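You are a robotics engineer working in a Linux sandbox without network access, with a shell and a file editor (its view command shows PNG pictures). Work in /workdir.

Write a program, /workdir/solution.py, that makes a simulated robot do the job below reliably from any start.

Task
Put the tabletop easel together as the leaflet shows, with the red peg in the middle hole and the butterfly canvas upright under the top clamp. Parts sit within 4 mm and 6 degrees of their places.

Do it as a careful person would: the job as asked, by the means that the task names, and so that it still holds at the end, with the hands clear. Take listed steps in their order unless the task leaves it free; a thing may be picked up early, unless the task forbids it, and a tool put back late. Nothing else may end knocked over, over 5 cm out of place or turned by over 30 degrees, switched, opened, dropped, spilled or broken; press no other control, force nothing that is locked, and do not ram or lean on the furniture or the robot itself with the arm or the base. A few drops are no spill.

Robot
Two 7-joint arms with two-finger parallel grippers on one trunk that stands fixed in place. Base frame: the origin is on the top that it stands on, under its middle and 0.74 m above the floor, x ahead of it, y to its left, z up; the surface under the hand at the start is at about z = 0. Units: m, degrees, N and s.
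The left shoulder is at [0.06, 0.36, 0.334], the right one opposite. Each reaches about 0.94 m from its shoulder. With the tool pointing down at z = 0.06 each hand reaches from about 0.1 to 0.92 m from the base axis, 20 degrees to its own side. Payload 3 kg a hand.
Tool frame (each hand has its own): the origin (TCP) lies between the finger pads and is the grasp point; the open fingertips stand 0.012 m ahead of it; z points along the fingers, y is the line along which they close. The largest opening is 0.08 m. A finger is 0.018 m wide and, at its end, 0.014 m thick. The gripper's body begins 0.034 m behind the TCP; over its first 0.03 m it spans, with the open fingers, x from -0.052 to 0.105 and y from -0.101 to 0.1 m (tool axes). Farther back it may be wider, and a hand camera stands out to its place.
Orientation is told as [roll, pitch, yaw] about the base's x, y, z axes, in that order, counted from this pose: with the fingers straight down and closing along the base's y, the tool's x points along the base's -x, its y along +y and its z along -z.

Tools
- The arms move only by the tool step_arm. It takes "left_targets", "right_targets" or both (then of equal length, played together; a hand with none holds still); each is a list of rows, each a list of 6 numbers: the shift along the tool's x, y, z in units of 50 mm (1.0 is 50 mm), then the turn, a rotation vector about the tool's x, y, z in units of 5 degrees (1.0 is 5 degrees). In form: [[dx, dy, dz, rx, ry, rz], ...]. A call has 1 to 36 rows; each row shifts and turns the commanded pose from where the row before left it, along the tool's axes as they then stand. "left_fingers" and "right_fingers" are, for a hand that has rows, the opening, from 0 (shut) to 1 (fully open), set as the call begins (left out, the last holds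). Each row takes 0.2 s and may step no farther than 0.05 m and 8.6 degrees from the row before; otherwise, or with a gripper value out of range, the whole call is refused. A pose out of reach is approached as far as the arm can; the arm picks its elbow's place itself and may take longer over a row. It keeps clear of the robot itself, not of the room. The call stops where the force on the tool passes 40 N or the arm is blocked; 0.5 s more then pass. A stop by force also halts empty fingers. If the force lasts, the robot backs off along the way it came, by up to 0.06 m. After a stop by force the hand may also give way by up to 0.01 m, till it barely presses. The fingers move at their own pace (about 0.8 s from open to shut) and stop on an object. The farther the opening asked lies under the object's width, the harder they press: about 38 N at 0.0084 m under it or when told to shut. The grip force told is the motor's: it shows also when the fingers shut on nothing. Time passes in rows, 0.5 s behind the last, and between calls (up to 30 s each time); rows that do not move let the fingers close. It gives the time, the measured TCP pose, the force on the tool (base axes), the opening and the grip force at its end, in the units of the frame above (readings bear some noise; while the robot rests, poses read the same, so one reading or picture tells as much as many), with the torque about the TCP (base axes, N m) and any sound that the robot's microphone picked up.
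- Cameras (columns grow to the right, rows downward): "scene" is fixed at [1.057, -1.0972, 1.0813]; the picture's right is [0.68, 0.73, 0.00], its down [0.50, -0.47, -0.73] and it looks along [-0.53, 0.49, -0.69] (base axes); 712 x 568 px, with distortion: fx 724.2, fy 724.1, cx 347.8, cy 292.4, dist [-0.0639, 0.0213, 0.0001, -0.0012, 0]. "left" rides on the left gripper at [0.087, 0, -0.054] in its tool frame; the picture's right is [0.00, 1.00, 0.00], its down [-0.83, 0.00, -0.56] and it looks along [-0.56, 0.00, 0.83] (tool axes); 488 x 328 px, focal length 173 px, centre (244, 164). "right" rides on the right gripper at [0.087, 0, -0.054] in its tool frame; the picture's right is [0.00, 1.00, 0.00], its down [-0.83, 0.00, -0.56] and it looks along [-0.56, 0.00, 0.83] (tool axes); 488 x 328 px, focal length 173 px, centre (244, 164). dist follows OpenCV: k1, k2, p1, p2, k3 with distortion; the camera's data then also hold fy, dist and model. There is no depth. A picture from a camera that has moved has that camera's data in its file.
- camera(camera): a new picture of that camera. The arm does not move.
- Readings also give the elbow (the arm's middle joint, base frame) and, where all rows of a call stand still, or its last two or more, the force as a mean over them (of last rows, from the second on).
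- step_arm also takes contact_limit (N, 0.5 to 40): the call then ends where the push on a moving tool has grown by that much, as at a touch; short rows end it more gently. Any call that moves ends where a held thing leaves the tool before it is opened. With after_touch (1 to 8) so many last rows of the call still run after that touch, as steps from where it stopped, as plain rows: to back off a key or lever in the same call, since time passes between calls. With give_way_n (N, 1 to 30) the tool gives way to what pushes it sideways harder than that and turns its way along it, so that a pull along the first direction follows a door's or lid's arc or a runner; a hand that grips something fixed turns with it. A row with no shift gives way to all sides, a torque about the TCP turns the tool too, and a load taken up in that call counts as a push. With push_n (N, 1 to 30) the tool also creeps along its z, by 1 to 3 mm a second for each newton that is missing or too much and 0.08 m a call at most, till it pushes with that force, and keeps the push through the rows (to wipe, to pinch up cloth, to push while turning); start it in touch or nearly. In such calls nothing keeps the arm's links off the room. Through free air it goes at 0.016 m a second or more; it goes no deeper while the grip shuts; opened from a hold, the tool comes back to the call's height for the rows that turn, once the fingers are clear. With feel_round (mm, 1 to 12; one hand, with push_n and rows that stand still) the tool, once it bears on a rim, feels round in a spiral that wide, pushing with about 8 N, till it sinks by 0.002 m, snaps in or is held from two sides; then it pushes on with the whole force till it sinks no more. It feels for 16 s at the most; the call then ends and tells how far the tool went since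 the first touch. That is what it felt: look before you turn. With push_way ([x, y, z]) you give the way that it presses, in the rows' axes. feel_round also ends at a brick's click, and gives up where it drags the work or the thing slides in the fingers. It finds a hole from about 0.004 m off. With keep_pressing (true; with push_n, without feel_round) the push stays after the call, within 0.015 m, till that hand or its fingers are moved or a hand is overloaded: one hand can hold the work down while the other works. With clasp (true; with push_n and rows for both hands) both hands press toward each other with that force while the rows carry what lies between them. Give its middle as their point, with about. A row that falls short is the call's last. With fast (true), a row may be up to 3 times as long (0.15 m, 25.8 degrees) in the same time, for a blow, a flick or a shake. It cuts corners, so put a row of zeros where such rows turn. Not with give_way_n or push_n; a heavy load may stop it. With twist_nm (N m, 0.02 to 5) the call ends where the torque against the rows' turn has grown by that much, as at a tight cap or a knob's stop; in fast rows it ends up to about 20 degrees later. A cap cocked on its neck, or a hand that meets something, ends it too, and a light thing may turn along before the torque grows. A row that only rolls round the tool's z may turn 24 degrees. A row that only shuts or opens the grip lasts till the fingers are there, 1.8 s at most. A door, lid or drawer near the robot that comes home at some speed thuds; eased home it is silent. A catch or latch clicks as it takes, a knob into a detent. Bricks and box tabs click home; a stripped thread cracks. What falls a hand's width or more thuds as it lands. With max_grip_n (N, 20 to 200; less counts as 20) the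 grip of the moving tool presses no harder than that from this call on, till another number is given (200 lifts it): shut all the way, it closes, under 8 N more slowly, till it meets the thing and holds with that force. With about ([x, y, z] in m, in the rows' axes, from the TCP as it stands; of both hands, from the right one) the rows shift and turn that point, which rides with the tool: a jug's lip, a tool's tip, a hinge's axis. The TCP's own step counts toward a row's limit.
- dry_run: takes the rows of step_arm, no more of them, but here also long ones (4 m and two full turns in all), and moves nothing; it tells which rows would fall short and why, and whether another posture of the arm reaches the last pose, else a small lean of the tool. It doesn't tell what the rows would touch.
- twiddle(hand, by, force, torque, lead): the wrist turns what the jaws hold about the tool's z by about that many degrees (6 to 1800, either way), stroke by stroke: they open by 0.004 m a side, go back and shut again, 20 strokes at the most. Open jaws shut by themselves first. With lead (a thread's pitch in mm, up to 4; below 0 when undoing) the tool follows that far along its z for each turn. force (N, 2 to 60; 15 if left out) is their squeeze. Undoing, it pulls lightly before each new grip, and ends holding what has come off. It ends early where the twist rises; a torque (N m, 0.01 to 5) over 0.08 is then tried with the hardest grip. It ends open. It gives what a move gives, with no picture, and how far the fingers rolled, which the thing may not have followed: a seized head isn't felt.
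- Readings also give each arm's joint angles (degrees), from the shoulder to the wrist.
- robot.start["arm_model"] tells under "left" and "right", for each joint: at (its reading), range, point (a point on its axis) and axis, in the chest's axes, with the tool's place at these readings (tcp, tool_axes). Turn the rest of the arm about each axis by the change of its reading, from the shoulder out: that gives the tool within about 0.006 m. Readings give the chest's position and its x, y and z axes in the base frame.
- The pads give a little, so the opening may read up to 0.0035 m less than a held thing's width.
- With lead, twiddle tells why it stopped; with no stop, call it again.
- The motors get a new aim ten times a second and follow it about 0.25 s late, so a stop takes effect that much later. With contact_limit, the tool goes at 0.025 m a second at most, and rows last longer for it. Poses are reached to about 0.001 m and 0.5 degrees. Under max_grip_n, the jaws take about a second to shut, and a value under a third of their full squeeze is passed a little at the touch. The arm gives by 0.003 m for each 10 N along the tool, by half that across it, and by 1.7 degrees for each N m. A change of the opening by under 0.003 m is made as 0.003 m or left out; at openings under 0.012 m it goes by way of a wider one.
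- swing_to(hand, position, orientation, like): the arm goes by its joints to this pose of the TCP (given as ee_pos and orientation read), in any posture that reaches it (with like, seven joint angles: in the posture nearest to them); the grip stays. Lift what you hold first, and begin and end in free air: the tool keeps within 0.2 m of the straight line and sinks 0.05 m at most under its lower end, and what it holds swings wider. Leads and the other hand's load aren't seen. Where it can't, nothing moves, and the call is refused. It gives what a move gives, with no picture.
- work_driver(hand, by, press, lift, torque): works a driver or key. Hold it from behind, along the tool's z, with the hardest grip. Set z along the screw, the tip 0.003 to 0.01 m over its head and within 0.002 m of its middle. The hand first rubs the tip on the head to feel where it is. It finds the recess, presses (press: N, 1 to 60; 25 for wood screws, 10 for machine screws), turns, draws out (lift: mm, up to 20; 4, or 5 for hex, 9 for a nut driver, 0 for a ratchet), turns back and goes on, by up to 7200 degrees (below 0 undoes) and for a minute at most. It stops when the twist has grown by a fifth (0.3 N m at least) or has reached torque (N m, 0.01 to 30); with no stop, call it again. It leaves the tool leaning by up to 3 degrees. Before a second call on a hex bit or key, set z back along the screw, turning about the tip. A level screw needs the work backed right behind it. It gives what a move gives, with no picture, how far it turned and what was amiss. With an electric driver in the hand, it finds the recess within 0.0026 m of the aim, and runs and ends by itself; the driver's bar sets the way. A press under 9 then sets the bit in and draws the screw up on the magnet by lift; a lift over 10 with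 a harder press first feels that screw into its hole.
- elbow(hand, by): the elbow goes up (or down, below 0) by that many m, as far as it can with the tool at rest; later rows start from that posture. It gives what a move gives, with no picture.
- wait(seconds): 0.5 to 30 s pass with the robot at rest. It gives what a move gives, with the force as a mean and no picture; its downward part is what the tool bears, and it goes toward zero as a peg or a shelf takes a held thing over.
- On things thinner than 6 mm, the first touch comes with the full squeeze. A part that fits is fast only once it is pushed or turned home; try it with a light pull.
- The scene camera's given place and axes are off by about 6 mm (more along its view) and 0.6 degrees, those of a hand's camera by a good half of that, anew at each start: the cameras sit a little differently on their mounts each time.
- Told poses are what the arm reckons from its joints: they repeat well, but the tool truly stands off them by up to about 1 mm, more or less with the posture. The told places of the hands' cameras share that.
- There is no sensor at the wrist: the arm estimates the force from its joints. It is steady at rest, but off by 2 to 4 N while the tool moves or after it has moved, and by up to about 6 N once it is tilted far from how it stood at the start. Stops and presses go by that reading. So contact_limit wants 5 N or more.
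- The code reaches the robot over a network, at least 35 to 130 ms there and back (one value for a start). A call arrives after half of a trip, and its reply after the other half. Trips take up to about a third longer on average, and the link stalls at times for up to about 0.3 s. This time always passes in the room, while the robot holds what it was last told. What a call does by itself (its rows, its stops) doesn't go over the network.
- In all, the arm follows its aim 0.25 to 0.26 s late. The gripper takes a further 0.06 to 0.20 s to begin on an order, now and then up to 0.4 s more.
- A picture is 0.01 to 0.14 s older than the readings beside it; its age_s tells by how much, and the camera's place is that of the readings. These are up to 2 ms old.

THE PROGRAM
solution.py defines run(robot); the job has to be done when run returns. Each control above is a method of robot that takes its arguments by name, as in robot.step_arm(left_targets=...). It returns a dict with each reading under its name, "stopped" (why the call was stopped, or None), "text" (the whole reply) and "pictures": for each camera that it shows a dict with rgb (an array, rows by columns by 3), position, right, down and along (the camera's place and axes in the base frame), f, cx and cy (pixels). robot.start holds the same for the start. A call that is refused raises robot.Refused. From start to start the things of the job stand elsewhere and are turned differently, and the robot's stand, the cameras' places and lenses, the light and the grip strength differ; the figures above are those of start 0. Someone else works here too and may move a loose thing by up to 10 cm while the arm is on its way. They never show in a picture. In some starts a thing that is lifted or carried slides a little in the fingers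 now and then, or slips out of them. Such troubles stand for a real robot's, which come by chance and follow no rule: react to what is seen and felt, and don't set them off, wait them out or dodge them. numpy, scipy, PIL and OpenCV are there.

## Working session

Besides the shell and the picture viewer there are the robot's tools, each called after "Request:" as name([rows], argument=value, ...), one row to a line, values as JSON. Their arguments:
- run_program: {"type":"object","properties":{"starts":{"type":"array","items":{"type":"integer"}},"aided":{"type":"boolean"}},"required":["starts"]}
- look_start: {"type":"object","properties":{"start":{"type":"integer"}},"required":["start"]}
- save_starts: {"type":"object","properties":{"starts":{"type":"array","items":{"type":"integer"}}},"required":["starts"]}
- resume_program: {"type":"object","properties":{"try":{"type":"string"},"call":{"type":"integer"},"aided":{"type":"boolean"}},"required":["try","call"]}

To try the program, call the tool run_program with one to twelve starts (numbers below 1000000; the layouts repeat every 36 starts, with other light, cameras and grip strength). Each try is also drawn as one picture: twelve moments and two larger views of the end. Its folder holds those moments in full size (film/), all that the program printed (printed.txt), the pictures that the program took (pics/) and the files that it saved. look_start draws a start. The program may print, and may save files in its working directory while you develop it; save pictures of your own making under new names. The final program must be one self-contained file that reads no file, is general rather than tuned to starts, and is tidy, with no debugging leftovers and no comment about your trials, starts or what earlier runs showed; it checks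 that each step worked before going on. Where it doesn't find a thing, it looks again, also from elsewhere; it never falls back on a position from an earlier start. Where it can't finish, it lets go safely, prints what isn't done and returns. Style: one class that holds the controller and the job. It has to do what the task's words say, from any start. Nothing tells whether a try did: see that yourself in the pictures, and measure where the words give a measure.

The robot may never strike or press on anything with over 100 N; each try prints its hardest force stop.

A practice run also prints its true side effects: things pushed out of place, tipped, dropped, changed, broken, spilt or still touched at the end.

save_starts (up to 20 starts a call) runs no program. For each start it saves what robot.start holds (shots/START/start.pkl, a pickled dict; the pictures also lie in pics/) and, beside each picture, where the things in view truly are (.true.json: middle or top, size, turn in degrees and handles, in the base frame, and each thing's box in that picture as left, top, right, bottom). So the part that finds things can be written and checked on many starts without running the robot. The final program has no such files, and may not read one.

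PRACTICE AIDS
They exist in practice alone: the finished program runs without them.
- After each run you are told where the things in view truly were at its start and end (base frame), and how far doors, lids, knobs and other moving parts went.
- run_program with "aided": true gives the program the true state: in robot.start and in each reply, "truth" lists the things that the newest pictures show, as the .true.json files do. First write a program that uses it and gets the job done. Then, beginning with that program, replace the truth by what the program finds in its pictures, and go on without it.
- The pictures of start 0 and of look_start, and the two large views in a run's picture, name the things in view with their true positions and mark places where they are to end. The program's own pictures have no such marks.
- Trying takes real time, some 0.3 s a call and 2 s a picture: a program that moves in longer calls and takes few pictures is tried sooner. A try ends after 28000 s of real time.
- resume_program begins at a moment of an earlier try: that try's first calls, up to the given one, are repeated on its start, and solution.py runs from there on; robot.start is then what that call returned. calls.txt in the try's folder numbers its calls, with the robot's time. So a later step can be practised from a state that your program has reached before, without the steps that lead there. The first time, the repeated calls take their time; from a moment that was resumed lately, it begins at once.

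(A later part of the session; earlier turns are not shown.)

```bash
cd /workdir; cat dev/core.py | sed -n 520,920p
```

```text
        slack = np.concatenate([group[2] for group in groups] + [(4, 4, 8, 1, 1, 1) if calibrate else [1e-4] * 6])
        state, mount = np.zeros(len(slack)), self.mount
        for reach in reaches:
            boxes = np.concatenate([pose @ SHAPES[name] for name, pose in {**self.poses, **poses}.items()
                                    if name != 'board' or name in poses])
            pairs = []
            for k, (members, frame, _) in enumerate(groups):
                for name, view in itertools.product(members, views):
                    edges = self.visible(view, name, poses[name], boxes)
                    if len(edges):
                        pairs.append((slice(6 * k, 6 * k + 6), frame, name, view, edges[:, 0],
                                      *self.match(view, name, poses[name], edges, reach)))
            for _ in range(3):
                matrix, vector = np.diag(slack ** -2.0), -state / slack ** 2
                for own, frame, name, view, points, found, across, weight, _ in pairs:
                    pixels, local, _ = self.project(view, apply(poses[name], points))
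                    error = ((found - pixels) * across).sum(1)
                    pull = np.c_[across, -(across * local[:, :2]).sum(1) / local[:, 2]] * view['f'] / local[:, 2:]
                    to_frame = inv(frame) @ view['tool'] @ self.mount
                    push, lever = pull @ to_frame[:3, :3].T, apply(to_frame, local) - state[own][:3]
                    jacobian = np.zeros((len(points), len(state)))
                    jacobian[:, own] = np.c_[push, np.radians(np.cross(lever, push))]
                    jacobian[:, -6:] = -np.c_[pull, np.radians(np.cross(local, pull))]
                    trust = weight / (1 + (4 * error / reach) ** 2)
                    # Blur makes a thing look a little fatter or thinner; that must not count as distance.
                    swell = trust @ jacobian / (trust.sum() + 1)
                    matrix += jacobian.T @ (trust[:, None] * (jacobian - swell))
                    vector += (jacobian - swell).T @ (trust * error)
                state += np.linalg.solve(matrix, vector)
                if calibrate:
                    self.mount = mount @ twist(state[-6:])
                for k, (members, frame, _) in enumerate(groups):
                    for name, pose in members.items():
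                        poses[name] = frame @ twist(state[6 * k:6 * k + 6]) @ inv(frame) @ pose
        borne, count = 0, 10
        for _, _, name, view, points, found, across, weight, glare in pairs:
            error = ((found - self.project(view, apply(poses[name], points))[0]) * across).sum(1)
            error -= np.clip(weight @ error / (weight.sum() + 5), -1, 1)
            # Edges that run in a rare direction count for more, as they alone tell a shift along the others.
            rarity = (((across @ across[::len(across) // 100 + 1].T) ** 8).mean(1) + 0.002) ** -0.5
            merit = weight * np.exp(-0.5 * (error / 0.6) ** 2)
            borne += len(points) * np.average(merit, weights=rarity)
            count += len(points) * np.average(1 - 0.6 * glare * (1 - merit), weights=rarity)
        return poses, borne / count

    def refit(self, views, members, frame, slack, shifts):
        """The best fit of a group from guesses that are shifted in its frame."""
        groups = [({name: guess @ inv(frame) @ pose for name, pose in members.items()}, guess, slack)
                  for guess in (frame @ twist(shift) for shift in shifts)]
        return max((self.fit(views, [group]) for group in groups), key=lambda option: option[1])

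    @staticmethod
    def lying(name, pose, give=0):
        """The group for a thing that lies on the table, with at least so much give in its height and tilt."""
        height, tilt = {'ledge': (4, 8), 'clamp': (4, 8), 'canvas': (2, 2), 'peg': (0.3, 0.2)}.get(name, (1, 0.2))
        tilt = tilt if name == 'peg' else max(tilt, give / 2)
        return {name: pose}, move(*apply(pose, MIDDLES[name])), (10, 10, max(height, give), tilt, tilt, 8)

    def neighbours(self, name):
        """The boxes of things that a part cannot overlap. A big part may have shoved the loose ones aside."""
        others = ['foot'] + list(STEPS[max(len(self.built), 1):]) * (name not in ('mast', 'canvas'))
        return np.concatenate([TABLE] + [self.poses[other] @ SHAPES[other] for other in others if other in self.poses.keys() - {name}])

    def sweep(self, views, name, rest, area, count, cell=2.5):
        """The places and headings in the area where the outline of a thing's top fits the pictures best."""
        points, normals = apply(rest, self.edges[name][:, 0]), self.edges[name][:, 1:] @ rest[:3, :3].T
        rim = (normals[:, :, 2].min(1) < 0.01) & (normals[:, :, 2].max(1) > 0.01)
        rim &= points[:, 2] < 1 if name == 'leaflet' else ~self.hidden(rest @ SHAPES[name], points + 0.25 * normals.sum(1), 1e4 * Z)
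        pick = np.flatnonzero(rim)[::rim.sum() // 90 + 1]
        points, inward = points[pick], np.angle(-normals[pick].sum(1) @ (1, 1j, 0))
        # Wood may look lighter or darker than the table: with its angle doubled, an edge counts the same either way.
        fold = 1 if name in TINTS else 2
        levels, pad = np.round(points[:, 2] / 4) * 4, int(norm(points[:, :2], axis=1).max() / cell) + 2
        xs, ys = (np.arange(area[i] - pad * cell, area[i + 1] + pad * cell, cell) for i in (0, 2))
        floor, slopes = np.stack(np.meshgrid(xs, ys, [0], indexing='ij'), -1).reshape(-1, 3), {}
        taken = self.hidden(self.neighbours(name), floor + max(levels.min() - 17, 0) * Z, 1e5 * Z).reshape(len(xs), -1)
        free = 1 - cv2.dilate(taken.astype(np.uint8), np.ones((3, 3)))
        for level in np.unique(levels):
            total = seen = 0
            for view in views:
                pixels, local, inside = self.project(view, floor + level * Z)
                image = self.colours(view, pixels.reshape(len(xs), -1, 2)) @ np.float32(TINTS.get(name, WOOD)).T
                slope = np.array(np.gradient(np.atleast_3d(cv2.GaussianBlur(image, (0, 0), 0.8)), axis=(0, 1)))
                weight = (inside & (pixels[:, 1] < 280)) * (300 / np.maximum(norm(local, axis=1), 100)) ** 4
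                weight = np.float32(weight).reshape(len(xs), -1, 1)
                total = total + weight * slope / (norm(slope, axis=(0, 3))[..., None] + 6)
                seen = seen + weight
            slope = (total[0] + 1j * total[1]) / (seen + 0.05)
            slope = free * (slope ** fold).sum(2) / (norm(slope, axis=2) + 1e-6) ** (fold - 1)
            slopes[level] = [cv2.GaussianBlur(np.float32(part), (0, 0), 0.8) for part in (slope.real, slope.imag)]
        rows, columns, found = len(xs) - 2 * pad, len(ys) - 2 * pad, []
        for yaw in np.arange(0, 360, np.clip(200 / pad, 2.5, 15)):
            spin, score = turn('z', yaw)[:2, :2].T, np.zeros((rows, columns), np.float32)
            cells = np.round(points[:, :2] @ spin / cell).astype(int) + pad
            for (i, j), normal, level in zip(cells, np.complex64(np.exp(1j * fold * (inward + np.radians(yaw)))), levels):
                for share, slope in zip((normal.real, normal.imag), slopes[level]):
                    score += share * slope[i:i + rows, j:j + columns]
            for _ in range(2):
                i, j = np.unravel_index(score.argmax(), score.shape)
                found.append((score[i, j], xs[i + pad], ys[j + pad], yaw))
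                score[max(i - 6, 0):i + 7, max(j - 6, 0):j + 7] = -1e3
        best, half = [], 45 if name in TWINS and np.abs(rest[2, :3]).max() > 0.999 else 180
        for _, x, y, yaw in sorted(found, reverse=True):
            if all(np.hypot(x - u, y - v) > 12 or abs((yaw - w + half) % (2 * half) - half) > 25 for u, v, w in best):
                best.append((x, y, yaw))
                if len(best) == count:
                    break
        return [move(x, y) @ turn('z', yaw) @ rest for x, y, yaw in best]

    def marks(self, views, name, pose):
        """From 0 to 1, how well the colours fit: the mast's dark holes, or the upright butterfly's spots and wings."""
        if name not in ('mast', 'canvas'):
            return 1.0
        shares = []
        for view in views:
            eye = apply(inv(pose), (view['tool'] @ self.mount)[:3, 3])
            if name == 'mast':
                points = [(0, 8 * np.sign(eye[1]), z + beside) for beside in (0, 12) for z in HOLES]
            else:
                points = [(side * x, -8.5, z) for x, z in ((23.5, 81), (32.5, 90), (30, 56)) for side in (-1, 1)]
            pixels, _, inside = self.project(view, apply(pose, points))
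            red, green, blue = self.colours(view, pixels[None])[0].T
            if inside.all() and name == 'mast':
                shares.append(np.mean(red[:3] < 0.7 * red[3:]))
            elif inside.all() and eye[1] < -0.2 * norm(eye):
                shares.append(np.mean([red[:2] > 1.4 * blue[:2], blue[2:4] > 1.15 * green[2:4],
                                       green[4:] > np.maximum(1.2 * red, 0.87 * blue)[4:]]))
        return max(shares, default=0.4 if name == 'canvas' else 0.0)

    def falls(self, name):
        poses = [(turn('xy', spin) @ inv(move(*MIDDLES[name])), height) for *spin, height in FALLS[name]]
        return [move(z=height - apply(pose, self.edges[name][:, 0])[:, 2].min()) @ pose for pose, height in poses]

    def search(self, views, name, rests, area=TABLE_TOP, give=0):
        """Finds a part in its berth or in an area, resting in one of these ways, and tells whether it did."""
        def rated(poses, support):
            free = self.gaps(poses[name] @ SHAPES[name], self.neighbours(name)).min() > -5
            return max(((free * support * (0.6 + 0.4 * self.marks(views, name, twin)), twin)
                        for twin in poses[name] @ TWINS.get(name, [move()])), key=lambda option: option[0])

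        guesses = [self.poses.pop(name)] if name in self.poses else []
        if not views:
            return False
        guesses += [guess for rest in rests for guess in self.sweep(views, name, rest, area, 6)]
        if name in BERTHS:
            guesses += [self.poses['board'] @ turn('z', spin) @ BERTHS[name] @ RESTS[name] for spin in (0, 180)]
        options = sorted((rated(*self.fit(views, [self.lying(name, guess, give)], (4, 3, 2, 1.5))) for guess in guesses),
                         key=lambda option: -option[0])
        for _, pose in options[:4] if name in ('ledge', 'clamp') or give else ():
            members, frame, slack = self.lying(name, pose, give)
            tilts = [(0, 0, 0, tilt.real, tilt.imag, 0) for tilt in 1.25 * slack[3] * np.exp(2j * np.pi * np.arange(6) / 6)]
            options.append(rated(*self.refit(views, members, frame, slack, tilts)))
        support, pose = max(options, key=lambda option: option[0])
        self.probe(f'found {support:.2f}')
        self.poses.update({name: pose} if support > 0.4 else {})
        if name == 'canvas':
            self.butterfly_seen = self.marks(views, name, pose) > 0.6
        return support > 0.4

    def look_round(self, outlooks, rise=0):
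        """A view from each outlook that can be reached, raised by at least so much and out of the way of things."""
        views = []
        for place, heading, pitch in outlooks:
            lowest = move(*place) @ turn('yz', (pitch, heading)) @ DOWN @ move(*-LENS)
            poses = np.array([move(z=height) @ lowest for height in range(rise, 200, 30)])
            for pose in poses[self.hand_gaps(poses, self.obstacles()) > 30][:1]:
                try:
                    self.travel(pose)
                    views.append(self.look())
                except RuntimeError as trouble:
                    print(f'An outlook is left out: {trouble}.')
        return views

    def survey(self, rise):
        """Looks over the table from six sides, finds what is there and measures how the camera sits."""
        self.poses = {}
        views = self.look_round(OUTLOOKS, rise)
        if len(views) < 4:
            return False
        groups = [self.lying(name, self.sweep(views, name, RESTS[name], TABLE_TOP, 1)[0]) for name in ('board', 'foot')]
        self.poses.update(self.fit(views, groups, (8, 6, 4, 3, 2, 1.5), calibrate=True)[0])
        # Only the leaflet's lower edge is matched, which may be off lengthwise: so it is taken to be longer.
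        self.poses['leaflet'] = self.sweep(views, 'leaflet', RESTS['leaflet'], TABLE_BACK, 1)[0] @ np.diag([1.7, 1, 1, 1])
        for name in ('canvas', 'mast', 'ledge', 'clamp', 'peg'):
            self.search(views, name, [RESTS[name]])
        groups = [self.lying(name, pose) for name, pose in self.poses.items() if name != 'leaflet']
        poses, support = self.fit(views, groups, (2, 1.5), calibrate=True)
        self.poses.update(poses)
        self.probe(f'survey {support:.2f}')
        # The board's outline is the same both ways round, but the parts in their berths tell which it is.
        if sum(apply(inv(poses['board']) @ poses[name], MIDDLES[name]) @ BERTHS[name][:3, 3] for name in BERTHS if name in poses) < 0:
            self.poses['board'] = poses['board'] @ turn('z', 180)
        return support > 0.45

    # ---- Planning

    @staticmethod
    def grips(name):
        """Ways to hold a part: a cost, the tool's pose in the part's frame, and the width held."""
        if name == 'foot':
            return [(abs(tilt - 10) / 60, SOCKET @ pointing((0, 0, -17), -Z, ahead, tilt), 56 if ahead[1] else 40)
                    for ahead in (X, -X, Y, -Y) for tilt in (-30, -12, 0, 12, 30, 45)]
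        if name == 'mast':
            return [(abs(tilt - 52) / 10 + abs(z - 276) / 20 + high / 3, pointing(z * Z + high * up, -up, -Z, tilt), 24 if up[1] else 16)
                    for up in (X, -X, Y, -Y) for z in (276, 280, 262) for tilt in (52, 45, 35) for high in (2, 7.5)]
        if name == 'peg':
            return [(abs(tilt + 20) / 5 + height - 8, pointing((0, -16, height), -Z, -Y, tilt), 17)
                    for tilt in (-25, -20, -15) for height in (8, 9)]
        if name == 'ledge':
            return [(abs(tilt - 45) / 10 + abs(x - 62) / 10 + (z - 17) / 3, pointing((side * x, -19.9, z), -Z, -side * X, tilt), 32.2)
                    for side in (-1, 1) for x in (56, 62, 68, 74) for tilt in (45, 38, 30) for z in (17, 20)]
        if name == 'canvas':
            return [(abs(tilt - 42) / 10 + (18 - inset) / 8, pointing((side * (65 - inset), 0, 131 - inset), -Z, -side * X, tilt), 17)
                    for side in (-1, 1) for tilt in (50, 42, 34, 25) for inset in (18, 10)]
        return [(abs(tilt - 32) / 15 + (z - 17) / 3, pointing((0, -8.5, z) - back * ahead, -Z, ahead, tilt), 52 if ahead[1] else 55)
                for ahead in (X, -X, Y, -Y) for tilt in (42, 32, 20, 8) for back in (4, 12) for z in (17, 20)]

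    def holds(self, name):
        """Ways to lift a part however it lies, told as the grips are."""
        found = []
        for (point, axis, width), into, side, tilt, back in itertools.product(HOLDS[name], (X, Y, Z, -X, -Y, -Z), (-1, 1), TILTS, (0, 6, 11)):
            if not axis @ into and into @ self.poses[name][2, :3] < -0.55:
                grip = pointing(point, into, side * np.cross(axis, into), tilt) @ move(z=-back)
                if self.gaps(grip @ np.r_[self.fingers(width + 2, width + 22), HAND, WRIST], SHAPES[name]).min() > 0:
                    found.append((back / 6, grip, width))
        return found

    @staticmethod
    def backed(tool, distance):
        """The tool drawn back from a grip: upwards, or lengthwise where one finger is over the other."""
        return tool @ move(z=-distance) if abs(tool[2, 1]) > 0.25 else move(z=distance) @ tool

    def goals(self, name):
        """The ways in which a part may go in, each with a cost: the part's pose in place and, for the mast, its lean."""
        if name == 'foot':
            return [(0, move(self.poses['board'][0, 3] + 40, -690) @ turn('z', -170), None)]
        host, place = PLACES[name]
        goal = self.poses[host] @ place
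        if name == 'mast':
            return [(cost, goal @ turn('z', spin), np.array([side, front])) for side in (-1, 1)
                    for cost, spin, front in ((0, 0, -1), (5, 180, 1))]
        if name == 'peg':
            return [(abs(roll) / 60, goal @ turn('y', roll), None) for roll in (-40, 40, -55, 55)]
        return [(0, goal, None)]

    @staticmethod
    def leaning(goal, lean, angle, inset, depth):
        """The mast leaning both ways, with its low corner so far inside the socket's corner and below the rim."""
        return (goal @ move(*lean * (CORNER - inset), SOCKET_DEPTH - depth)
                @ twist((0, 0, 0, -lean[1] * angle, lean[0] * angle, 0)) @ move(*-lean * CORNER))

    def approach(self, name, goal, lean, grip):
        """A part's poses on its way home: in sight of its host, at the entry, and in place."""
        back = 20 * (self.misses % 2)
        if name == 'mast':
            entry = self.leaning(goal, lean, LEAN, 5, -8)
            return [move(*(goal @ grip)[:2, 2] * -(60 + back), 25) @ entry, entry, goal]
        if name == 'foot':
            offsets = (0, 0, 30), (0, 0, 30)
        elif name == 'peg':
            offsets = (0, -26, 0) - (65 + back) * grip[:3, 2], (0, -22, 0) - 25 * grip[:3, 2]
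        elif name == 'canvas':
            offsets = (0, -45 - back, 25), (0, -1, 12)
        else:
            rise = MAST - PLACES[name][1][2, 3]
            offsets = (0, -90 - back, rise + 12), (0, 0, rise + 4)
        return [goal @ move(*offset) for offset in offsets] + [goal]

    def tightness(self, tools, boxes, obstacles):
        """A cost that grows as the hand comes near things; the fingertips may come nearer than the rest."""
        gaps = self.gaps(np.array(tools)[:, None] @ np.r_[boxes, HAND, WRIST], obstacles).min(0)
        tips, rest = gaps[:len(boxes)].min(), gaps[len(boxes):].min()
        return np.inf if tips < -1.5 or rest < 1 else 3 / (tips + 2) + 6 / rest

    def plan_placing(self, name, grip, width):
        """The cheapest way to put a part in place with this grip: the cost, which goal, and the posture to begin in."""
        obstacles = self.obstacles(name)
        best = (np.inf, None, None)
        for index, (cost, goal, lean) in enumerate(self.goals(name)):
            tools = [pose @ grip for pose in self.approach(name, goal, lean, grip)]
            tools.append(tools[-1] @ move(z=-HOVER))
            between = tools[1] @ twist(untwist(inv(tools[1]) @ tools[2]) / 2)
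            cost += self.tightness(tools + [between], self.fingers(width, width + 14), obstacles)
            if cost < best[0]:
                strain, posture = self.posture(tools, obstacles)
                best = min(best, (cost + strain, index, posture), key=lambda option: option[0])
        return best

    def plan_parking(self, name, grip, width):
        """The cheapest way to set a part down on a free spot, as far as can be right way up: cost, tool pose and posture."""
        obstacles, options = self.obstacles(name), []
        load, fingers = inv(grip) @ SHAPES[name], self.fingers(width, width + 14)
        for spot, heading, tilt in itertools.product(SPOTS, range(0, 360, 45), TILTS):
            spot = apply(self.poses['board'], spot)
            tool = pointing(spot, -Z, turn('z', heading)[:3, 0], tilt)
            up, boxes = (tool @ inv(grip))[2, :3], tool @ np.r_[load, fingers, HAND, WRIST]
            if np.abs(up).max() > 0.99:
                tool[2, 3] += spot[2] + 4 - (boxes[:, 2, 3] - np.abs(boxes[:, 2, :3]).sum(1)).min()
                part = tool @ inv(grip)
                wrong = {'mast': abs(up[2]), 'peg': abs(up[1])}.get(name, 1 - up[2])
                cramped = max(420 - norm((spot - self.pivots[0])[:2]), 0)
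                cost = 15 * wrong + apply(part, MIDDLES[name])[2] / 10 + cramped / 40 + self.random.uniform(0, 2)
                options.append((cost + self.tightness([tool], np.r_[load, fingers], obstacles), tool))
        for cost, tool in sorted(options, key=lambda option: option[0])[:12]:
            strain, posture = self.posture([move(z=HOVER) @ tool, tool], obstacles)
            if cost + strain < np.inf:
                return cost + strain, tool, posture
        return np.inf, None, None

    def reaches(self, paths, opening, obstacles):
        """Those paths of the tool that are clear and that the arm can follow: a cost, the path and the posture to begin in."""
        for tools in paths:
            cost = self.tightness(tools, self.fingers(opening, opening), obstacles)
            strain, posture = self.posture(tools, obstacles) if cost < 10 else (np.inf, None)
            if strain < np.inf:
                yield cost + strain, tools, posture

    @staticmethod
    def clasps(side):
        """Ways to set one corner of the shut fingertips on the flat canvas's side, in the frame of the hinge."""
        for (camera, lean), yaw, roll in itertools.product(((1, 12), (1, 22), (-1, 35)), (-50, -30, -12, 12, 30, 50), (-14, 0, 14)):
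            grip = turn('xy', (roll, yaw)) @ pointing((0, 0, 0), -Y, camera * side * X, -camera * lean)
            corners = apply(grip, [(x, y, 12) for x in (-9, 9) for y in (-14, 14)])
            corner = corners[np.argmin(side * corners[:, 0])]
            height = corner[1] - corners[:, 1].min()
            if height < 11:
                yield move(65 * side, max(height - 6.5, 0)) @ move(*-corner) @ grip

    def hinge_paths(self, obstacles):
        """Paths for a hinge near an edge of the flat canvas, the shortest first: lifted level, over a free spot and down."""
        paths = []
        for hinge in self.poses['canvas'] @ TWINS['canvas'] @ move(z=HINGE):
            axis = hinge[:3, 0]
            level = twist(np.r_[0, 0, 0, np.degrees(np.cross(axis, axis * (1, 1, 0)))]) @ move(*-hinge[:3, 3]) @ hinge
            upright = turn('z', np.degrees(np.arctan2(axis[1], axis[0]))) @ move(z=4) @ SHAPES['canvas']
            for spot in [hinge[:3, 3] * (1, 1, 0), *apply(self.poses['board'], SPOTS)]:
                if hinge[2, 1] > 0 and self.gaps(move(*spot) @ upright, obstacles).min() > 3:
                    lowering = [move(*spot + (HINGE + rise) * Z) @ level for rise in (40, -3)]
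                    paths.append([hinge, move(*hinge[:2, 3], HINGE + 45) @ level, *lowering])
        return sorted(paths, key=lambda path: norm(path[1] - path[2]) + self.random.uniform(0, 100))

    def clasp_options(self, hand, side, path, obstacles):
        """The ways for one hand to go along a hinge's path: a cost, its side, grip and posture, and its limbs on the way."""
        self.use(hand)
        frames, options = [move(z=HOVER) @ path[0] @ move(x=10 * side), *path], []
        for cost, tools, posture in self.reaches([frames @ grip for grip in self.clasps(side)], 0, obstacles):
            postures = list(itertools.accumulate(tools, lambda last, tool: self.inverse(tool, last[None], 20)[0][0], initial=posture))
            if np.abs(np.array(postures)[..., None] - self.limits).min() > 12:
                options.append((cost, (side, inv(path[0]) @ tools[1], posture), [self.limbs(posture) for posture in postures]))
        return options

    def plan_clasping(self):
        """A way to take the flat canvas between both hands: the hinge's path, and each hand's side, grip and posture."""
        obstacles = self.obstacles('canvas')[len(self.other_arm):]
        for path in self.hinge_paths(obstacles)[:10]:
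            side = 1 if path[0][1, 0] < 0 else -1
            pairs = itertools.product(self.clasp_options('left', -side, path, obstacles), self.clasp_options('right', side, path, obstacles))
            for left, right in sorted(pairs, key=lambda pair: pair[0][0] + pair[1][0]):
                if all(self.gaps(*limbs).min() > 12 for limbs in zip(left[2], right[2])):
                    return path, {'left': left[1], 'right': right[1]}
        return ()

    def plan_dragging(self):
        """A way to drag the flat canvas towards where both hands reach it well: the tool's poses and a posture."""
        canvas, obstacles = self.poses['canvas'], self.obstacles('canvas')
        middle, ways = apply(canvas, MIDDLES['canvas']), []
        for x, y, yaw in self.random.uniform((-60, -150, -45), (150, 150, 45), (600, 3)):
            shifts = np.array([move(*middle) @ twist((x * k, y * k, 0, 0, 0, yaw * k)) @ move(*-middle) for k in np.linspace(0, 1, 7)])
            gaps = self.gaps(move(z=6) @ shifts @ canvas @ SHAPES['canvas'], obstacles)
            heading = np.degrees(np.arctan2(canvas[1, 0], canvas[0, 0])) + yaw
            if gaps.min() > min(gaps[0], 5) - 2:
                off = middle[:2] + (x, y) - (self.poses['board'][0, 3] + 85, -300)
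                propped = self.gaps(move(*middle[:2] + (x, y), 12) @ turn('xz', (90, heading)) @ move(z=-65) @ SHAPES['canvas'], obstacles).min() < 3
                ways.append((norm(off) / 15 + abs((heading + 25) % 90 - 45) / 10 + 5 * propped, shifts[::3]))
        presses = [pointing(middle + 24 * Z, -Z, turn('z', heading)[:3, 0], tilt) for heading in range(0, 360, 30) for tilt in (-28, 0, 28)]
        for _, shifts in sorted(ways, key=lambda way: way[0])[:24:4]:
            options = list(self.reaches([[move(z=HOVER) @ press, *shifts @ press] for press in presses], 70, obstacles))
            if options:
                return min(options, key=lambda option: option[0])[1:]
        return ()

    def plan_grasp(self, name, grips, plan_next):
        """The best of these grips for taking a part and going on with it: the grip, its width, the opening and a posture."""
        obstacles, options = self.obstacles(name), []
        for (cost, grip, width), spare in itertools.product(grips, (22, 12)):
            tools = [self.backed(self.poses[name] @ grip, distance) for distance in (HOVER, 40, 20, 8, 0)]
            cost += self.tightness(tools, self.fingers(width, width + spare), obstacles) + 10 / spare
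            options.append((cost + self.random.uniform(0, 2) * max(self.fumbles - 1, 0), grip, width, width + spare, [tools[0], tools[-1]]))
        best = (np.inf,)
        for cost, grip, width, opening, tools in sorted(options, key=lambda option: option[0]):
            if cost + 1 >= best[0]:
                break
            strain, posture = self.posture(tools, obstacles)
            if cost + strain < best[0]:
                cost += strain + plan_next(name, grip, width)[0]
                best = min(best, (cost, grip, width, opening, posture), key=lambda option: option[0])
        return best[1:]
```

```bash
cd /workdir; cat dev/job.py; cat dev/mk.sh; cat dev/log.py; cat dev/n.sh
```

```text
    # ---- Keeping track

    def find(self, name, rise=0):
        """Looks for a part from above, round the hand and then over the whole table, and takes a closer look at it."""
        def round_about(x, y, height, corners):
            return [((np.clip(x, 200 + height / 2, 480) + u * height, y + v * height, height), -200 * v, 15) for u, v in corners]

        self.jaws(80)
        for outlooks in (round_about(*self.tool[:2, 3], 330, ((-0.1, 0.33), (0.1, -0.33))), OUTLOOKS[3:], OUTLOOKS[:3], OUTLOOKS):
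            if self.search(self.look_round(outlooks, rise), name, self.falls(name), give=12):
                x, y, z = apply(self.poses[name], MIDDLES[name])
                views = self.look_round(round_about(x, y, 200 + z, ((-0.3, -0.3), (0.3, -0.3), (0.3, 0.3), (-0.3, 0.3))), rise)
                if self.search(views, name, self.falls(name), (x - 110, x + 110, y - 110, y + 110), 12):
                    return
        raise LookupError(f'the {name} is not to be found')

    def flat(self, name):
        return name == 'canvas' and abs(self.poses[name][2, 1]) > 0.8

    def see_butterfly(self):
        """Tells whether it is known which way up the butterfly is. If need be, it looks at both faces of the canvas."""
        for heading, side in itertools.product((-90, 90, 0), (-1, 1)):
            if self.butterfly_seen or self.flat('canvas'):
                break
            views = self.look_round([(apply(self.poses['canvas'], (0, 110 * side, 65)) + 180 * Z, heading, 15)])
            self.poses['canvas'] = max(self.poses['canvas'] @ TWINS['canvas'], key=lambda twin: self.marks(views, 'canvas', twin))
            self.butterfly_seen = self.marks(views, 'canvas', self.poses['canvas']) > 0.6
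        return self.butterfly_seen

    def find_easel(self):
        """Looks for the foot from over the mast's height; what is built on it goes with it."""
        foot = self.poses['foot']
        self.find('foot', 130)
        self.poses.update({part: self.poses['foot'] @ inv(foot) @ self.poses[part] for part in self.built[1:]})
        self.easel_lost = False

    def measure_load(self, view):
        """Measures how the held part sits in the fingers, where it may have slid or swung."""
        name, load = self.held, {self.held: self.tool @ self.in_hand}
        if name == 'peg':
            poses, support = self.fit([view], [(load, self.tool @ move(z=9), (0.8, 1.5, 3, 0.2, 0.5, 0.2))], (8, 5, 3, 2, 1.5))
        else:
            poses, support = self.fit([view], [(load, self.tool, (1, 1, 1, 0.5, 1, 0.5))], (4, 3, 2.5, 2, 1.5, 1.5))
            downs = -(self.pickup[0] @ inv(self.in_hand))[2, :3], -self.tool[2, :3]
            for fars, pitches in (((0, 5, 11), (0, -6, 6, -13, 13)), ((0, 8, 16, 23), range(-40, 41, 8))):
                shifts = {(far * x, 0, far * z, 0, pitch, 0) for far in fars for x, _, z in downs for pitch in pitches}
                slid, better = self.refit([view], load, self.tool, (3, 1, 3, 1, 6, 1), shifts)
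                self.probe(f'load {support:.2f} {better:.2f}')
                if better > support + 0.12:
                    poses, support = slid, better
                if support > 0.55:
                    break
        self.probe(f'slid {untwist(inv(self.tool) @ poses[name] @ inv(self.in_hand))} {support:.2f}')
        if support < SEEN:
            raise RuntimeError(f'the {name} has shifted in the fingers')
        self.poses.update(poses)
        self.in_hand = inv(self.tool) @ poses[name]

    def measure_easel(self, view):
        """Measures where the easel stands and how its mast leans, and tells whether it is still about there."""
        foot, slack = self.poses['foot'], (4, 4, 0.5, 0.1, 0.1, 2)
        level = move(*foot[:2, 3]) @ turn('z', np.degrees(np.arctan2(foot[1, 0], foot[0, 0])))
        easel = {part: level @ inv(foot) @ self.poses[part] for part in self.built}
        poses, support = self.fit([view], [(easel, level, slack)])
        if support < 0.6 or self.misses:
            shifts = [(x, y, 0, 0, 0, yaw) for x in (0, -7, 7) for y in (0, -7, 7, 14) for yaw in (0, -4, 4)]
            shifted, better = self.refit([view], easel, level, slack, shifts)
            if better > support + 0.06:
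                poses, support = shifted, better
        self.easel_lost = support < SEEN + 0.07
        if not self.easel_lost:
            self.poses.update(poses)
            if 'mast' in easel:
                upper, socket = {part: poses[part] for part in self.built[1:]}, poses['foot'] @ SOCKET @ move(z=-20)
                self.poses.update(self.fit([view], [(upper, socket, (0.1, 0.1, 0.1, 1, 1, 1))])[0])
        return not self.easel_lost

    def measure_part(self, view, name):
        """Looks for a part at its place: its pose, whether it is seen, and its error as a share of what is allowed."""
        host, place = PLACES[name]
        goal = self.poses[host] @ place
        slack = {'mast': (0.3, 0.3, 0.5, 1, 1, 1), 'peg': (0.5, 3, 0.5, 1, 0.1, 1),
                 'canvas': (4, 2, 0.5, 1, 0.3, 1.5)}.get(name, (0.5, 0.5, 2, 1, 1, 1))
        poses, support = self.fit([view], [({name: goal}, goal, slack)])
        off = inv(goal) @ poses[name]
        error = max(norm(apply(off, MIDDLES[name]) - MIDDLES[name]) / 4, norm(untwist(off)[3:]) / 6)
        self.probe(f'misplacement {name} {error:.2f} {support:.2f}')
        return poses[name], support > SEEN, error

    def front_views(self):
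        """Views of the whole easel from in front of it, taken one by one as they are wanted."""
        for side in (-110, 0):
            x, y, _ = self.poses['foot'][:3, :3] @ (side, -230, 0)
            yield from self.look_round([(self.poses['foot'][:3, 3] + (x, y, 330), np.degrees(np.arctan2(-y, -x)), -15)])

    # ---- The job

    def pick_up(self, name):
        """Takes a part so that it can go into its place. If it lies badly for that, things are rearranged first."""
        for _ in range(8):
            self.target = name
            for part in STEPS[len(self.built):]:
                if part not in self.poses:
                    self.find(part)
            plan = (name != 'canvas' or self.see_butterfly()) and self.plan_grasp(name, self.grips(name), self.plan_placing)
            if plan:
                return self.take(name, *plan)
            if not self.rearrange(name):
                break
        raise RuntimeError(f'the {name} lies where it cannot be gripped')

    def rearrange(self, name):
        """Sets a part down better or, if it cannot be lifted, moves its nearest neighbour out of the way."""
        gaps = {part: self.gaps(self.poses[name] @ SHAPES[name], self.poses[part] @ SHAPES[part]).min()
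                for part in STEPS[len(self.built):]}
        for part in sorted((part for part in gaps if gaps[part] < 80), key=gaps.get):
            plan = self.plan_grasp(part, self.holds(part), self.plan_parking)
            if plan:
                self.take(part, *plan)
                self.park(part)
                return True
            if part == name and self.flat(name) and (self.stand_up() or self.drag()):
                return True
        return False

    def drag(self):
        """Drags the flat canvas some way under two fingertips, and tells whether there was a way to try it."""
        plan = self.plan_dragging()
        if not plan:
            return False
        (above, start, *_, end), posture = plan
        self.jaws(70)
        self.travel(above, posture)
        self.slide(start, 4, touch=7)
        way = self.line(self.aim, self.aim @ inv(start) @ end, 1.7, 1)
        self.follow([self.aim] * 6 + way, push_n=6)
        self.slide(move(z=HOVER) @ self.tool)
        self.find('canvas')
        return True

    def stand_up(self):
        """Takes the flat canvas between both hands and stands it on its edge, and tells whether there was a way to try it."""
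        plan = self.plan_clasping()
        if not plan:
            return False
        path, hands = plan
        try:
            for hand, (side, grip, posture) in reversed(hands.items()):
                self.use(hand)
                self.jaws(0)
                self.travel(move(z=HOVER) @ path[0] @ move(x=10 * side) @ grip, posture)
            for hand, (side, grip, _) in hands.items():
                self.use(hand)
                beside = path[0] @ move(x=10 * side) @ grip
                if self.slide(beside, 4, touch=7) and self.tool[2, 3] > beside[2, 3] + 3:
                    raise RuntimeError('the fingers met something beside the canvas')
                self.slide(path[0] @ move(x=1.5 * side) @ grip, 2)
            self.clasp(path, hands)
        finally:
            for hand, (side, *_) in hands.items():
                self.use(hand)
                self.slide(move(*12 * side * path[1][:3, 0]) @ self.aim, 4)
            self.use('left')
            with contextlib.suppress(RuntimeError):
                self.travel(*PARKED)
            self.use('right')
        self.find('canvas')
        return True

    def clasp(self, path, hands):
        """Carries the canvas along the hinge's path. Rocking the hands against each other lets it swing down upright."""
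        start, lifted, over, down = path
        steps = [(frame, 0) for frame in [start] * 9 + self.line(start, lifted, 5) + self.line(lifted, over, 8)]
        steps += [(over, min(11, (80 - k) / 3) * np.sin(k * np.pi / 8)) for k in range(80)]
        steps += [(frame, 0) for frame in self.line(over, down, 3)]
        rows = {f'{hand}_targets': self.rows([frame @ turn('x', side * angle) @ move(*-grip[:3, 3]) @ grip for frame, angle in steps])
                for hand, (side, grip, _) in hands.items()}
        span = norm(hands['left'][1][:3, 3] - hands['right'][1][:3, 3])
        for k in range(0, len(steps) - 1, 10):
            stopped = self.step(**{key: value[k:k + 10] for key, value in rows.items()}, clasp=True, push_n=4,
                                about=(inv(hands['right'][1])[:3, 3] / 1000).tolist())['stopped']
            gap = 1000 * norm(np.subtract(self.reply['left_ee_pos'], self.reply['right_ee_pos']))
            self.probe(f'clasp {gap - span:.1f} {self.reply["left_wrist_force"]} {self.reply["right_wrist_force"]}')
            if stopped or abs(gap - span) > 10:
                raise RuntimeError('the canvas was lost between the hands')

    def park(self, name):
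        cost, tool, posture = self.plan_parking(name, inv(self.in_hand), self.held_width)
        if np.isinf(cost):
            return self.put_back()
        self.travel(move(z=25) @ tool, posture)
        self.set_down(35)
        self.find(name)

    def take(self, name, grip, width, opening, posture):
        """Grips a part and lifts it, looking again on the way down in case it has been moved."""
        self.target = name
        self.jaws(opening)
        self.travel(self.backed(self.poses[name] @ grip, HOVER), posture)
        views, group = [], self.lying(name, self.poses[name], 2)
        for distance in (25, 0, None):
            views.append(self.look())
            poses = self.fit(views, [group], (6, 4, 2.5, 1.5, 1.5))[0]
            shift = norm(apply(poses[name], MIDDLES[name]) - apply(self.poses[name], MIDDLES[name]))
            if self.fit(views[-1:], [(poses, group[1], [0.2] * 6)], (1.5,))[1] < SEEN or shift > (4 if views[1:] else 8):
                raise RuntimeError(f'the {name} is not where it was')
            self.poses.update(poses)
            if distance is not None and self.slide(self.backed(self.poses[name] @ grip, distance), 4, touch=7):
                raise RuntimeError(f'the fingers met something on their way to the {name}')
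        self.pickup = self.poses[name], posture
        off = untwist(inv(self.poses[name] @ grip) @ self.tool) * (1, 0, 1, 0, 1, 0)
        self.close_on(name, width, inv(grip @ twist(off)))
        if self.slide(move(z=20 if name == 'foot' else HOVER) @ self.aim, 10):
            raise RuntimeError(f'the {name} does not come free')

    def close_on(self, name, width, in_hand):
        self.jaws(0)
        if not -4.5 < self.opening - width < 2.5:
            raise RuntimeError(f'the fingers did not close on the {name}')
        self.held, self.held_width, self.in_hand = name, self.opening, in_hand

    def let_go(self, retreat):
        if self.held:
            self.poses[self.held], self.held = self.tool @ self.in_hand, None
        self.jaws(self.opening + 14)
        self.slide(retreat, 10)

    def withdraw(self):
        """Opens the empty hand and draws it away from whatever it may touch."""
        self.let_go(self.backed(self.aim, np.clip(250 - self.aim[2, 3], 0, HOVER)))

    def set_down(self, depth):
        """Lowers the hand by so much or until its load bears, and lets go."""
        goal = move(z=-depth) @ self.aim
        if self.slide(goal, 2, touch=5):
            self.slide(goal, 2, touch=8)
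        self.let_go(self.backed(self.aim, HOVER))

    def put_back(self):
        tool, posture = self.pickup[0] @ inv(self.in_hand), self.pickup[1]
        self.travel(move(z=HOVER) @ tool, posture)
        self.slide(move(z=20) @ tool, 4, touch=8)
        self.set_down(self.aim[2, 3] - tool[2, 3] + 1.5)

    def carry(self, pose, step, touch=None, about=(0, 0, 0)):
        """Moves the held part to a pose, and tells whether it was stopped."""
        return self.slide(pose @ inv(self.in_hand), step, touch, apply(self.in_hand, about))

    def held_point(self, frame, point=(0, 0, 0)):
        """Where a point of the held part is in a frame."""
        return apply(inv(frame) @ self.tool @ self.in_hand, point)

    def lower(self, goal, stages, seat=3.5):
        """Lowers the held part along its axis, each stage to a height over the goal, and tells how high it ends.

        A touch within the seat ends it. Higher up a light touch may be only friction, so it tries again a little harder.
        """
        for height, step in stages:
            for touch in (5, 7, 10):
                stopped = self.carry(goal @ move(z=height), step, touch)
                self.probe(f'lower {height} {self.held_point(goal)} {stopped}')
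                if not stopped or self.held_point(goal)[2] < seat:
                    break
            if stopped:
                break
        return self.held_point(goal)[2]

    def tip_in(self, goal, lean):
        """Sets the leaning mast's low corner into the socket, draws it into the socket's corner and rights it there."""
        corner, inset = (*lean * CORNER, 0), (6, 7.5, 4)[self.misses % 3]
        self.carry(self.leaning(goal, lean, LEAN, inset, 10), 1.5, 5)
        depth = SOCKET_DEPTH - self.held_point(goal, corner)[2] - 0.3
        self.probe(f'depth {depth:.1f}')
        # The arm gives as the corner is held back, which would lift it over the rim: so it is aimed deeper.
        self.carry(self.leaning(goal, lean, LEAN, inset - 9, depth + 2.5), 1.5)
        self.carry(self.leaning(goal, lean, 0, inset - 9, depth + 0.5), 8, about=corner)
        height = SOCKET_DEPTH - depth - 10
        return (self.lower(self.leaning(goal, lean, 0, inset - 8, SOCKET_DEPTH), [(height, 1.5)]) < height + 3
                and abs(self.lower(self.leaning(goal, lean, 0, inset - 6.5, SOCKET_DEPTH), [(8, 4), (-9, 1.5)], 6)) < 6)

    def plug_in(self, goal):
        """Pushes the peg in. The easel gives way to a peg that misses the hole, so it has to be seen to stay put."""
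        mast = self.poses['mast']
        self.poses.update(self.fit([self.look()], [({'mast': mast}, goal, (1, 0.1, 1.5, 0.1, 0.1, 0.1))], (2.5, 2, 1.5, 1.5))[0])
        spiral = 0.5 * np.sqrt(self.misses) * np.exp(2.4j * self.misses)
        goal = self.poses['mast'] @ move(spiral.imag, 0, 0.6 - spiral.real) @ inv(mast) @ goal
        easel = {part: self.poses[part] for part in self.built}
        self.carry(goal @ move(y=-25), 4)
        for short in (13, 1):
            self.carry(goal @ move(y=-short), 1.5)
            poses, support = self.fit([self.look()], [(easel, goal, (1.5, 1.5, 1.5, 1, 1, 1))], (4, 2.5, 1.5))
            tip = self.held_point(poses['mast'] @ PLACES['peg'][1], (0, 20, 0))
            self.probe(f'tip {tip} {support:.2f}')
            if support < SEEN or tip[1] < 20 - short - 3:
                return False
        return True

    def bring(self, name):
        """Carries the held part into sight of its place and measures both: the goal, the lean and the entry."""
        cost, index, posture = self.plan_placing(name, inv(self.in_hand), self.held_width)
        if np.isinf(cost):
            raise RuntimeError(f'the {name} cannot reach its place as it is held')
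        self.travel(self.approach(name, *self.goals(name)[index][1:], inv(self.in_hand))[0] @ inv(self.in_hand), posture)
        if self.built:
            view = self.look()
            self.measure_load(view)
            if not self.measure_easel(view):
                raise RuntimeError('the easel is not where it was')
        _, goal, lean = self.goals(name)[index]
        return goal, lean, self.approach(name, goal, lean, inv(self.in_hand))[1]

    def stand_foot(self):
        """Stands the foot where the arm can reach all round it."""
        goal = self.bring('foot')[0]
        self.lower(goal, [(-4, 1.5)])
        self.let_go(self.aim @ move(z=-HOVER))
        poses, support = self.fit([self.look()], [({'foot': goal}, goal, (3, 3, 0.5, 0.2, 0.2, 2))])
        if support < SEEN:
            raise RuntimeError('the foot does not stand where it was put')
        self.poses.update(poses)

    def put(self, name):
        """Brings the held part to its place. It lets go only once the part is felt or seen to be home."""
        goal, lean, entry = self.bring(name)
        if self.carry(entry, 10, 8):
            raise RuntimeError(f'the {name} met something on its way')
        if name == 'mast':
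            seated = self.tip_in(goal, lean)
        elif name == 'peg':
            seated = self.plug_in(goal)
        else:
            stages = [] if name == 'canvas' else [((inv(goal) @ entry)[2, 3] - 12, 1.5), (5, 5)]
            seated = -7.5 < self.lower(goal, stages + [(-10, 1.5)]) < 4.5
        if not (seated and self.release(name, goal)):
            axis = -goal[:3, 1] if name == 'peg' else goal[:3, 2]
            self.slide(move(*axis * (axis @ (entry - self.tool @ self.in_hand)[:3, 3] + 5)) @ self.aim, 4)
            raise RuntimeError(f'the {name} did not go into its place')

    def release(self, name, goal):
        """Lets go and looks whether the part sits in its place. If it sits badly, it takes hold of it again."""
        host, place = PLACES[name]
        tool, posture, width, spin = self.aim, self.joints, self.held_width, inv(self.poses[host] @ place) @ goal
        self.let_go(tool @ move(z=-HOVER))
        self.poses[name] = goal
        for view in itertools.chain([self.look()], self.front_views()):
            self.measure_easel(view)
            pose, seen, error = self.measure_part(view, name)
            if seen and error < 0.8:
                self.poses[name] = pose if name in ('mast', 'canvas') else self.poses[host] @ place
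                return True
        if not seen:
            raise RuntimeError(f'the {name} did not stay in its place')
        self.travel(tool @ move(z=-HOVER), posture)
        self.slide(tool, 4, touch=7)
        self.close_on(name, width, inv(self.tool) @ pose @ spin)
        return False

    def build(self, name):
        """Does one step of the leaflet, making good whatever goes wrong on the way."""
        self.target, self.misses, self.fumbles = name, 0, 0
        for _ in range(TRIES):
            try:
                if self.held and (self.held != name or self.misses % 2 == 0):
                    self.put_back()
                if not self.held:
                    if self.fumbles:
                        self.withdraw()
                    if self.easel_lost:
                        self.find_easel()
                    self.pick_up(name)
                if name == 'foot':
                    self.stand_foot()
                else:
                    self.put(name)
                self.built.append(name)
                return
            except RuntimeError as trouble:
                print(f'Setback: {trouble}.')
                self.probe('entry')
                if self.held:
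                    self.misses += 1
                else:
                    self.fumbles += 1
                    self.poses.pop(self.target, None)
        raise RuntimeError(f'the {name} would not go into its place')

    def inspect(self):
        """Steps back and looks at the finished easel: the parts that are not seen to be in their places."""
        doubtful = STEPS[1:]
        for view in self.front_views():
            self.measure_easel(view)
            verdicts = {name: self.measure_part(view, name) for name in doubtful}
            doubtful = [name for name, (pose, seen, error) in verdicts.items()
                        if not seen or error > 1 or (name == 'canvas' and self.marks([view], name, pose) < 0.6)]
            if not doubtful:
                break
        return doubtful

    def probe(self, text):
        pass

    def prepare(self):
        self.use('left')
        if not self.swing(*PARKED):
            raise RuntimeError('the left arm cannot make way')
        self.use('right')
        if not any(self.survey(rise) for rise in (0, 40, 80)):
            raise LookupError('the board and the foot are not to be found')

    def give_up(self):
        """Puts down what the hand holds, where it came from or else straight below, and takes the hand away."""
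        for way in (self.put_back, lambda: self.set_down(self.tool[2, 3])):
            with contextlib.suppress(RuntimeError):
                if self.held:
                    way()
        with contextlib.suppress(RuntimeError):
            self.withdraw()

    def run(self):
        try:
            self.prepare()
            for name in STEPS[len(self.built):]:
                self.build(name)
        except (RuntimeError, LookupError) as trouble:
            self.give_up()
            print(f'Stopped: {trouble}. Not in place: {", ".join(STEPS[len(self.built):])}.')
            return
        doubtful = self.inspect()
        print(f'Put together, but not seen to be in place: {", ".join(doubtful)}.' if doubtful else 'The easel is put together.')


def run(robot):
    Easel(robot).run()
#!/bin/bash
# usage: mk.sh [run call]
cd /workdir; cat dev/core.py dev/job.py > dev/easel.py
cat dev/easel.py dev/log.py > solution.py
if [ -n "$1" ]; then echo "RESUME = ('$1', $2)" >> solution.py; else echo "RESUME = None" >> solution.py; fi
python3 -m py_compile solution.py && python3 -m pyflakes dev/easel.py 2>/dev/null; true


import pickle, time, traceback, sys, copy
np.set_printoptions(suppress=True, linewidth=200, precision=1)
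STATE = ('poses', 'built', 'held', 'in_hand', 'held_width', 'mount', 'aim', 'pickup', 'misses', 'fumbles', 'easel_lost', 'target', 'butterfly_seen')
class Proxy:
    def __init__(s, robot, start): s._r, s.start, s.n, s.last = robot, start, 0, start
    def __getattr__(s, k):
        f = getattr(s._r, k)
        if k == 'Refused': return f
        def g(**a):
            s.n += 1; s.last = f(**a); return s.last
        return g
class Logged(Easel):
    def __init__(s, robot):
        s.L = []; s.notes = []; s.snaps = {}; s.reply = robot.start; s.stage = 'start'; s.t0 = time.process_time()
        super().__init__(robot)
    def note(s, *a):
        s.notes.append(f'[{s.robot.n} {s.stage}] ' + ' '.join(map(str, a)))
    def read(s, reply):
        old = s.reply; super().read(reply)
        if old is reply: return
        if reply.get('stopped'): s.note('STOP', reply['stopped'][:110].replace('stopped in ', '').replace('(right hand)', ''), reply[s.hand + '_wrist_force'], 'w', round(s.opening, 1), reply['right_finger_force'], 'at', s.tool[:3, 3].round(), 't', reply['clock'])
        t = reply.get('text', '')
        for line in t.split('\n'):
            if 'sound' in line.lower() or 'heard' in line.lower(): s.note('SOUND', line)
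    def look(s):
        v = super().look(); got = s.robot.last
        v['id'] = len(s.L)
        s.L.append(dict(pic=got['pictures']['right'], truth=got.get('truth'), stage=s.stage, tool=s.tool, opening=s.opening, mount=s.mount, before=dict(s.poses), held=s.held, in_hand=s.in_hand, built=list(s.built), call=s.robot.n,
                        read={k: x for k, x in s.reply.items() if k not in ('pictures', 'arm_model', 'truth')}))
        return v
    def fit(s, views, groups, *a, **k):
        poses, sup = super().fit(views, groups, *a, **k)
        if s.stage != 'survey' and not s.stage.startswith('search') and not s.stage.startswith('measure_load') and not s.quiet:
            s.L[views[-1]['id']].setdefault('after', {}).update(poses)
            s.note('fit v', [v['id'] for v in views], f'{sup:.2f}', *['+'.join(g[0]) + f' {untwist(inv(g[1]) @ poses[n] @ inv(g[0][n]) @ g[1])}' for g in groups for n in list(g[0])[:1]])
        return poses, sup
    quiet = False
    def refit(s, views, members, frame, *a, **k):
        s.quiet = True; poses, sup = super().refit(views, members, frame, *a, **k); s.quiet = False; n = list(members)[0]
        if not s.stage.startswith('measure_load'):
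            s.L[views[-1]['id']].setdefault('after', {}).update(poses)
            s.note('refit v', [v['id'] for v in views], f'{sup:.2f}', '+'.join(members), untwist(inv(frame) @ poses[n] @ inv(members[n]) @ frame))
        return poses, sup
    def slide(s, goal, *a, **k):
        r = super().slide(goal, *a, **k)
        s.note('slide', 'err', untwist(inv(s.aim) @ s.tool), 'F', s.reply[s.hand + '_wrist_force'], 'w', round(s.opening, 1), 'q', s.joints.round().astype(int), 'STOPPED' if r else '')
        return r
    def swing(s, pose, posture):
        r = super().swing(pose, posture)
        if not r: s.note('REFUSED', s.joints.round(), np.round(posture))
        elif np.abs(s.joints - posture).max() > 15: s.note('swing off', np.round(posture), s.joints.round())
        return r
    def route(s, a, b, obs):
        t = time.process_time(); r = super().route(a, b, obs)
        if len(r) > 2: s.note('route', s.held, np.round(s.rate(r, obs), 2).tolist(), s.forward(r)[0][:, :3, 3].round().astype(int).tolist(), round(time.process_time() - t, 1))
        return r
    def probe(s, text):
        s.note('PROBE', text)
        if text == 'entry': s.look()
    def plan_grasp(s, name, *a):
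        t = time.process_time(); r = super().plan_grasp(name, *a); s.note('grip', a[1].__name__, *([untwist(r[0]).round(), r[1], r[2], r[3].round()] if r else []), round(time.process_time() - t)); return r
    def rel(s):
        return {n: untwist(inv(s.poses[h] @ P) @ s.poses[n]) for n, (h, P) in PLACES.items() if n in s.built and n in s.poses and h in s.poses}
def _wrap(m):
    def f(s, *a, **k):
        old, s.stage = s.stage, m + (' ' + a[0] if a and isinstance(a[0], str) else '')
        if m in ('pick_up', 'put', 'find', 'inspect', 'stand_foot'):
            s.snaps[s.robot.n] = copy.deepcopy({k: getattr(s, k) for k in STATE if hasattr(s, k)}); s.note('BEGIN')
        try: return getattr(Easel, m)(s, *a, **k)
        except (RuntimeError, LookupError) as e:
            if not hasattr(e, 'seen'):
                e.seen = 1; s.note('TROUBLE', e)
                if isinstance(e, (IndexError, KeyError)): print('BUG', traceback.format_exc()[-700:])
            raise
        finally:
            if m == 'measure_load' and s.held: s.L[-1].setdefault('after', {})[s.held] = s.poses[s.held]
            if m == 'survey': s.note('mount', untwist(s.mount).round(2))
            s.stage = old
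    if hasattr(Easel, m): setattr(Logged, m, f)
for _m in ('survey', 'find', 'search', 'take', 'put', 'measure_load', 'release', 'inspect', 'stand_foot', 'put_back', 'pick_up', 'park', 'stand_up', 'drag', 'see_butterfly'): _wrap(_m)
def run(robot):
    if RESUME:
        D = pickle.load(open(f'/workdir/runs/{RESUME[0]}/log.pkl', 'rb'))
        E = Logged(Proxy(robot, D['start'])); E.robot.n = RESUME[1]
        E.read(robot.start); E.use('right'); E.__dict__.update(D['snaps'][RESUME[1]]); E.prepare = lambda: None; E.butterfly_seen = D['snaps'][RESUME[1]].get('butterfly_seen', True); E.poses.pop('table', None)
    else:
        E = Logged(Proxy(robot, robot.start))
    try: E.run()
    except Exception: print(traceback.format_exc()[-600:])
    finally:
        pickle.dump(dict(L=E.L, poses=E.poses, mount=E.mount, snaps=E.snaps, start=E.robot.start), open('log.pkl', 'wb'))
        open('notes.txt', 'w').write('\n'.join(E.notes) + '\n')
        print('built', len(E.built), 'cpu', round(time.process_time() - E.t0))
#!/bin/bash
# n.sh run pattern [count]
grep -E "$2" runs/$1/notes.txt | sed -E 's/ +/ /g; s/\[ /[/g; s/the force on the tool changed by as much as//; s/ q \[.*\]//; s/PROBE //' | cut -c1-130 | head -${3:-40}
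```

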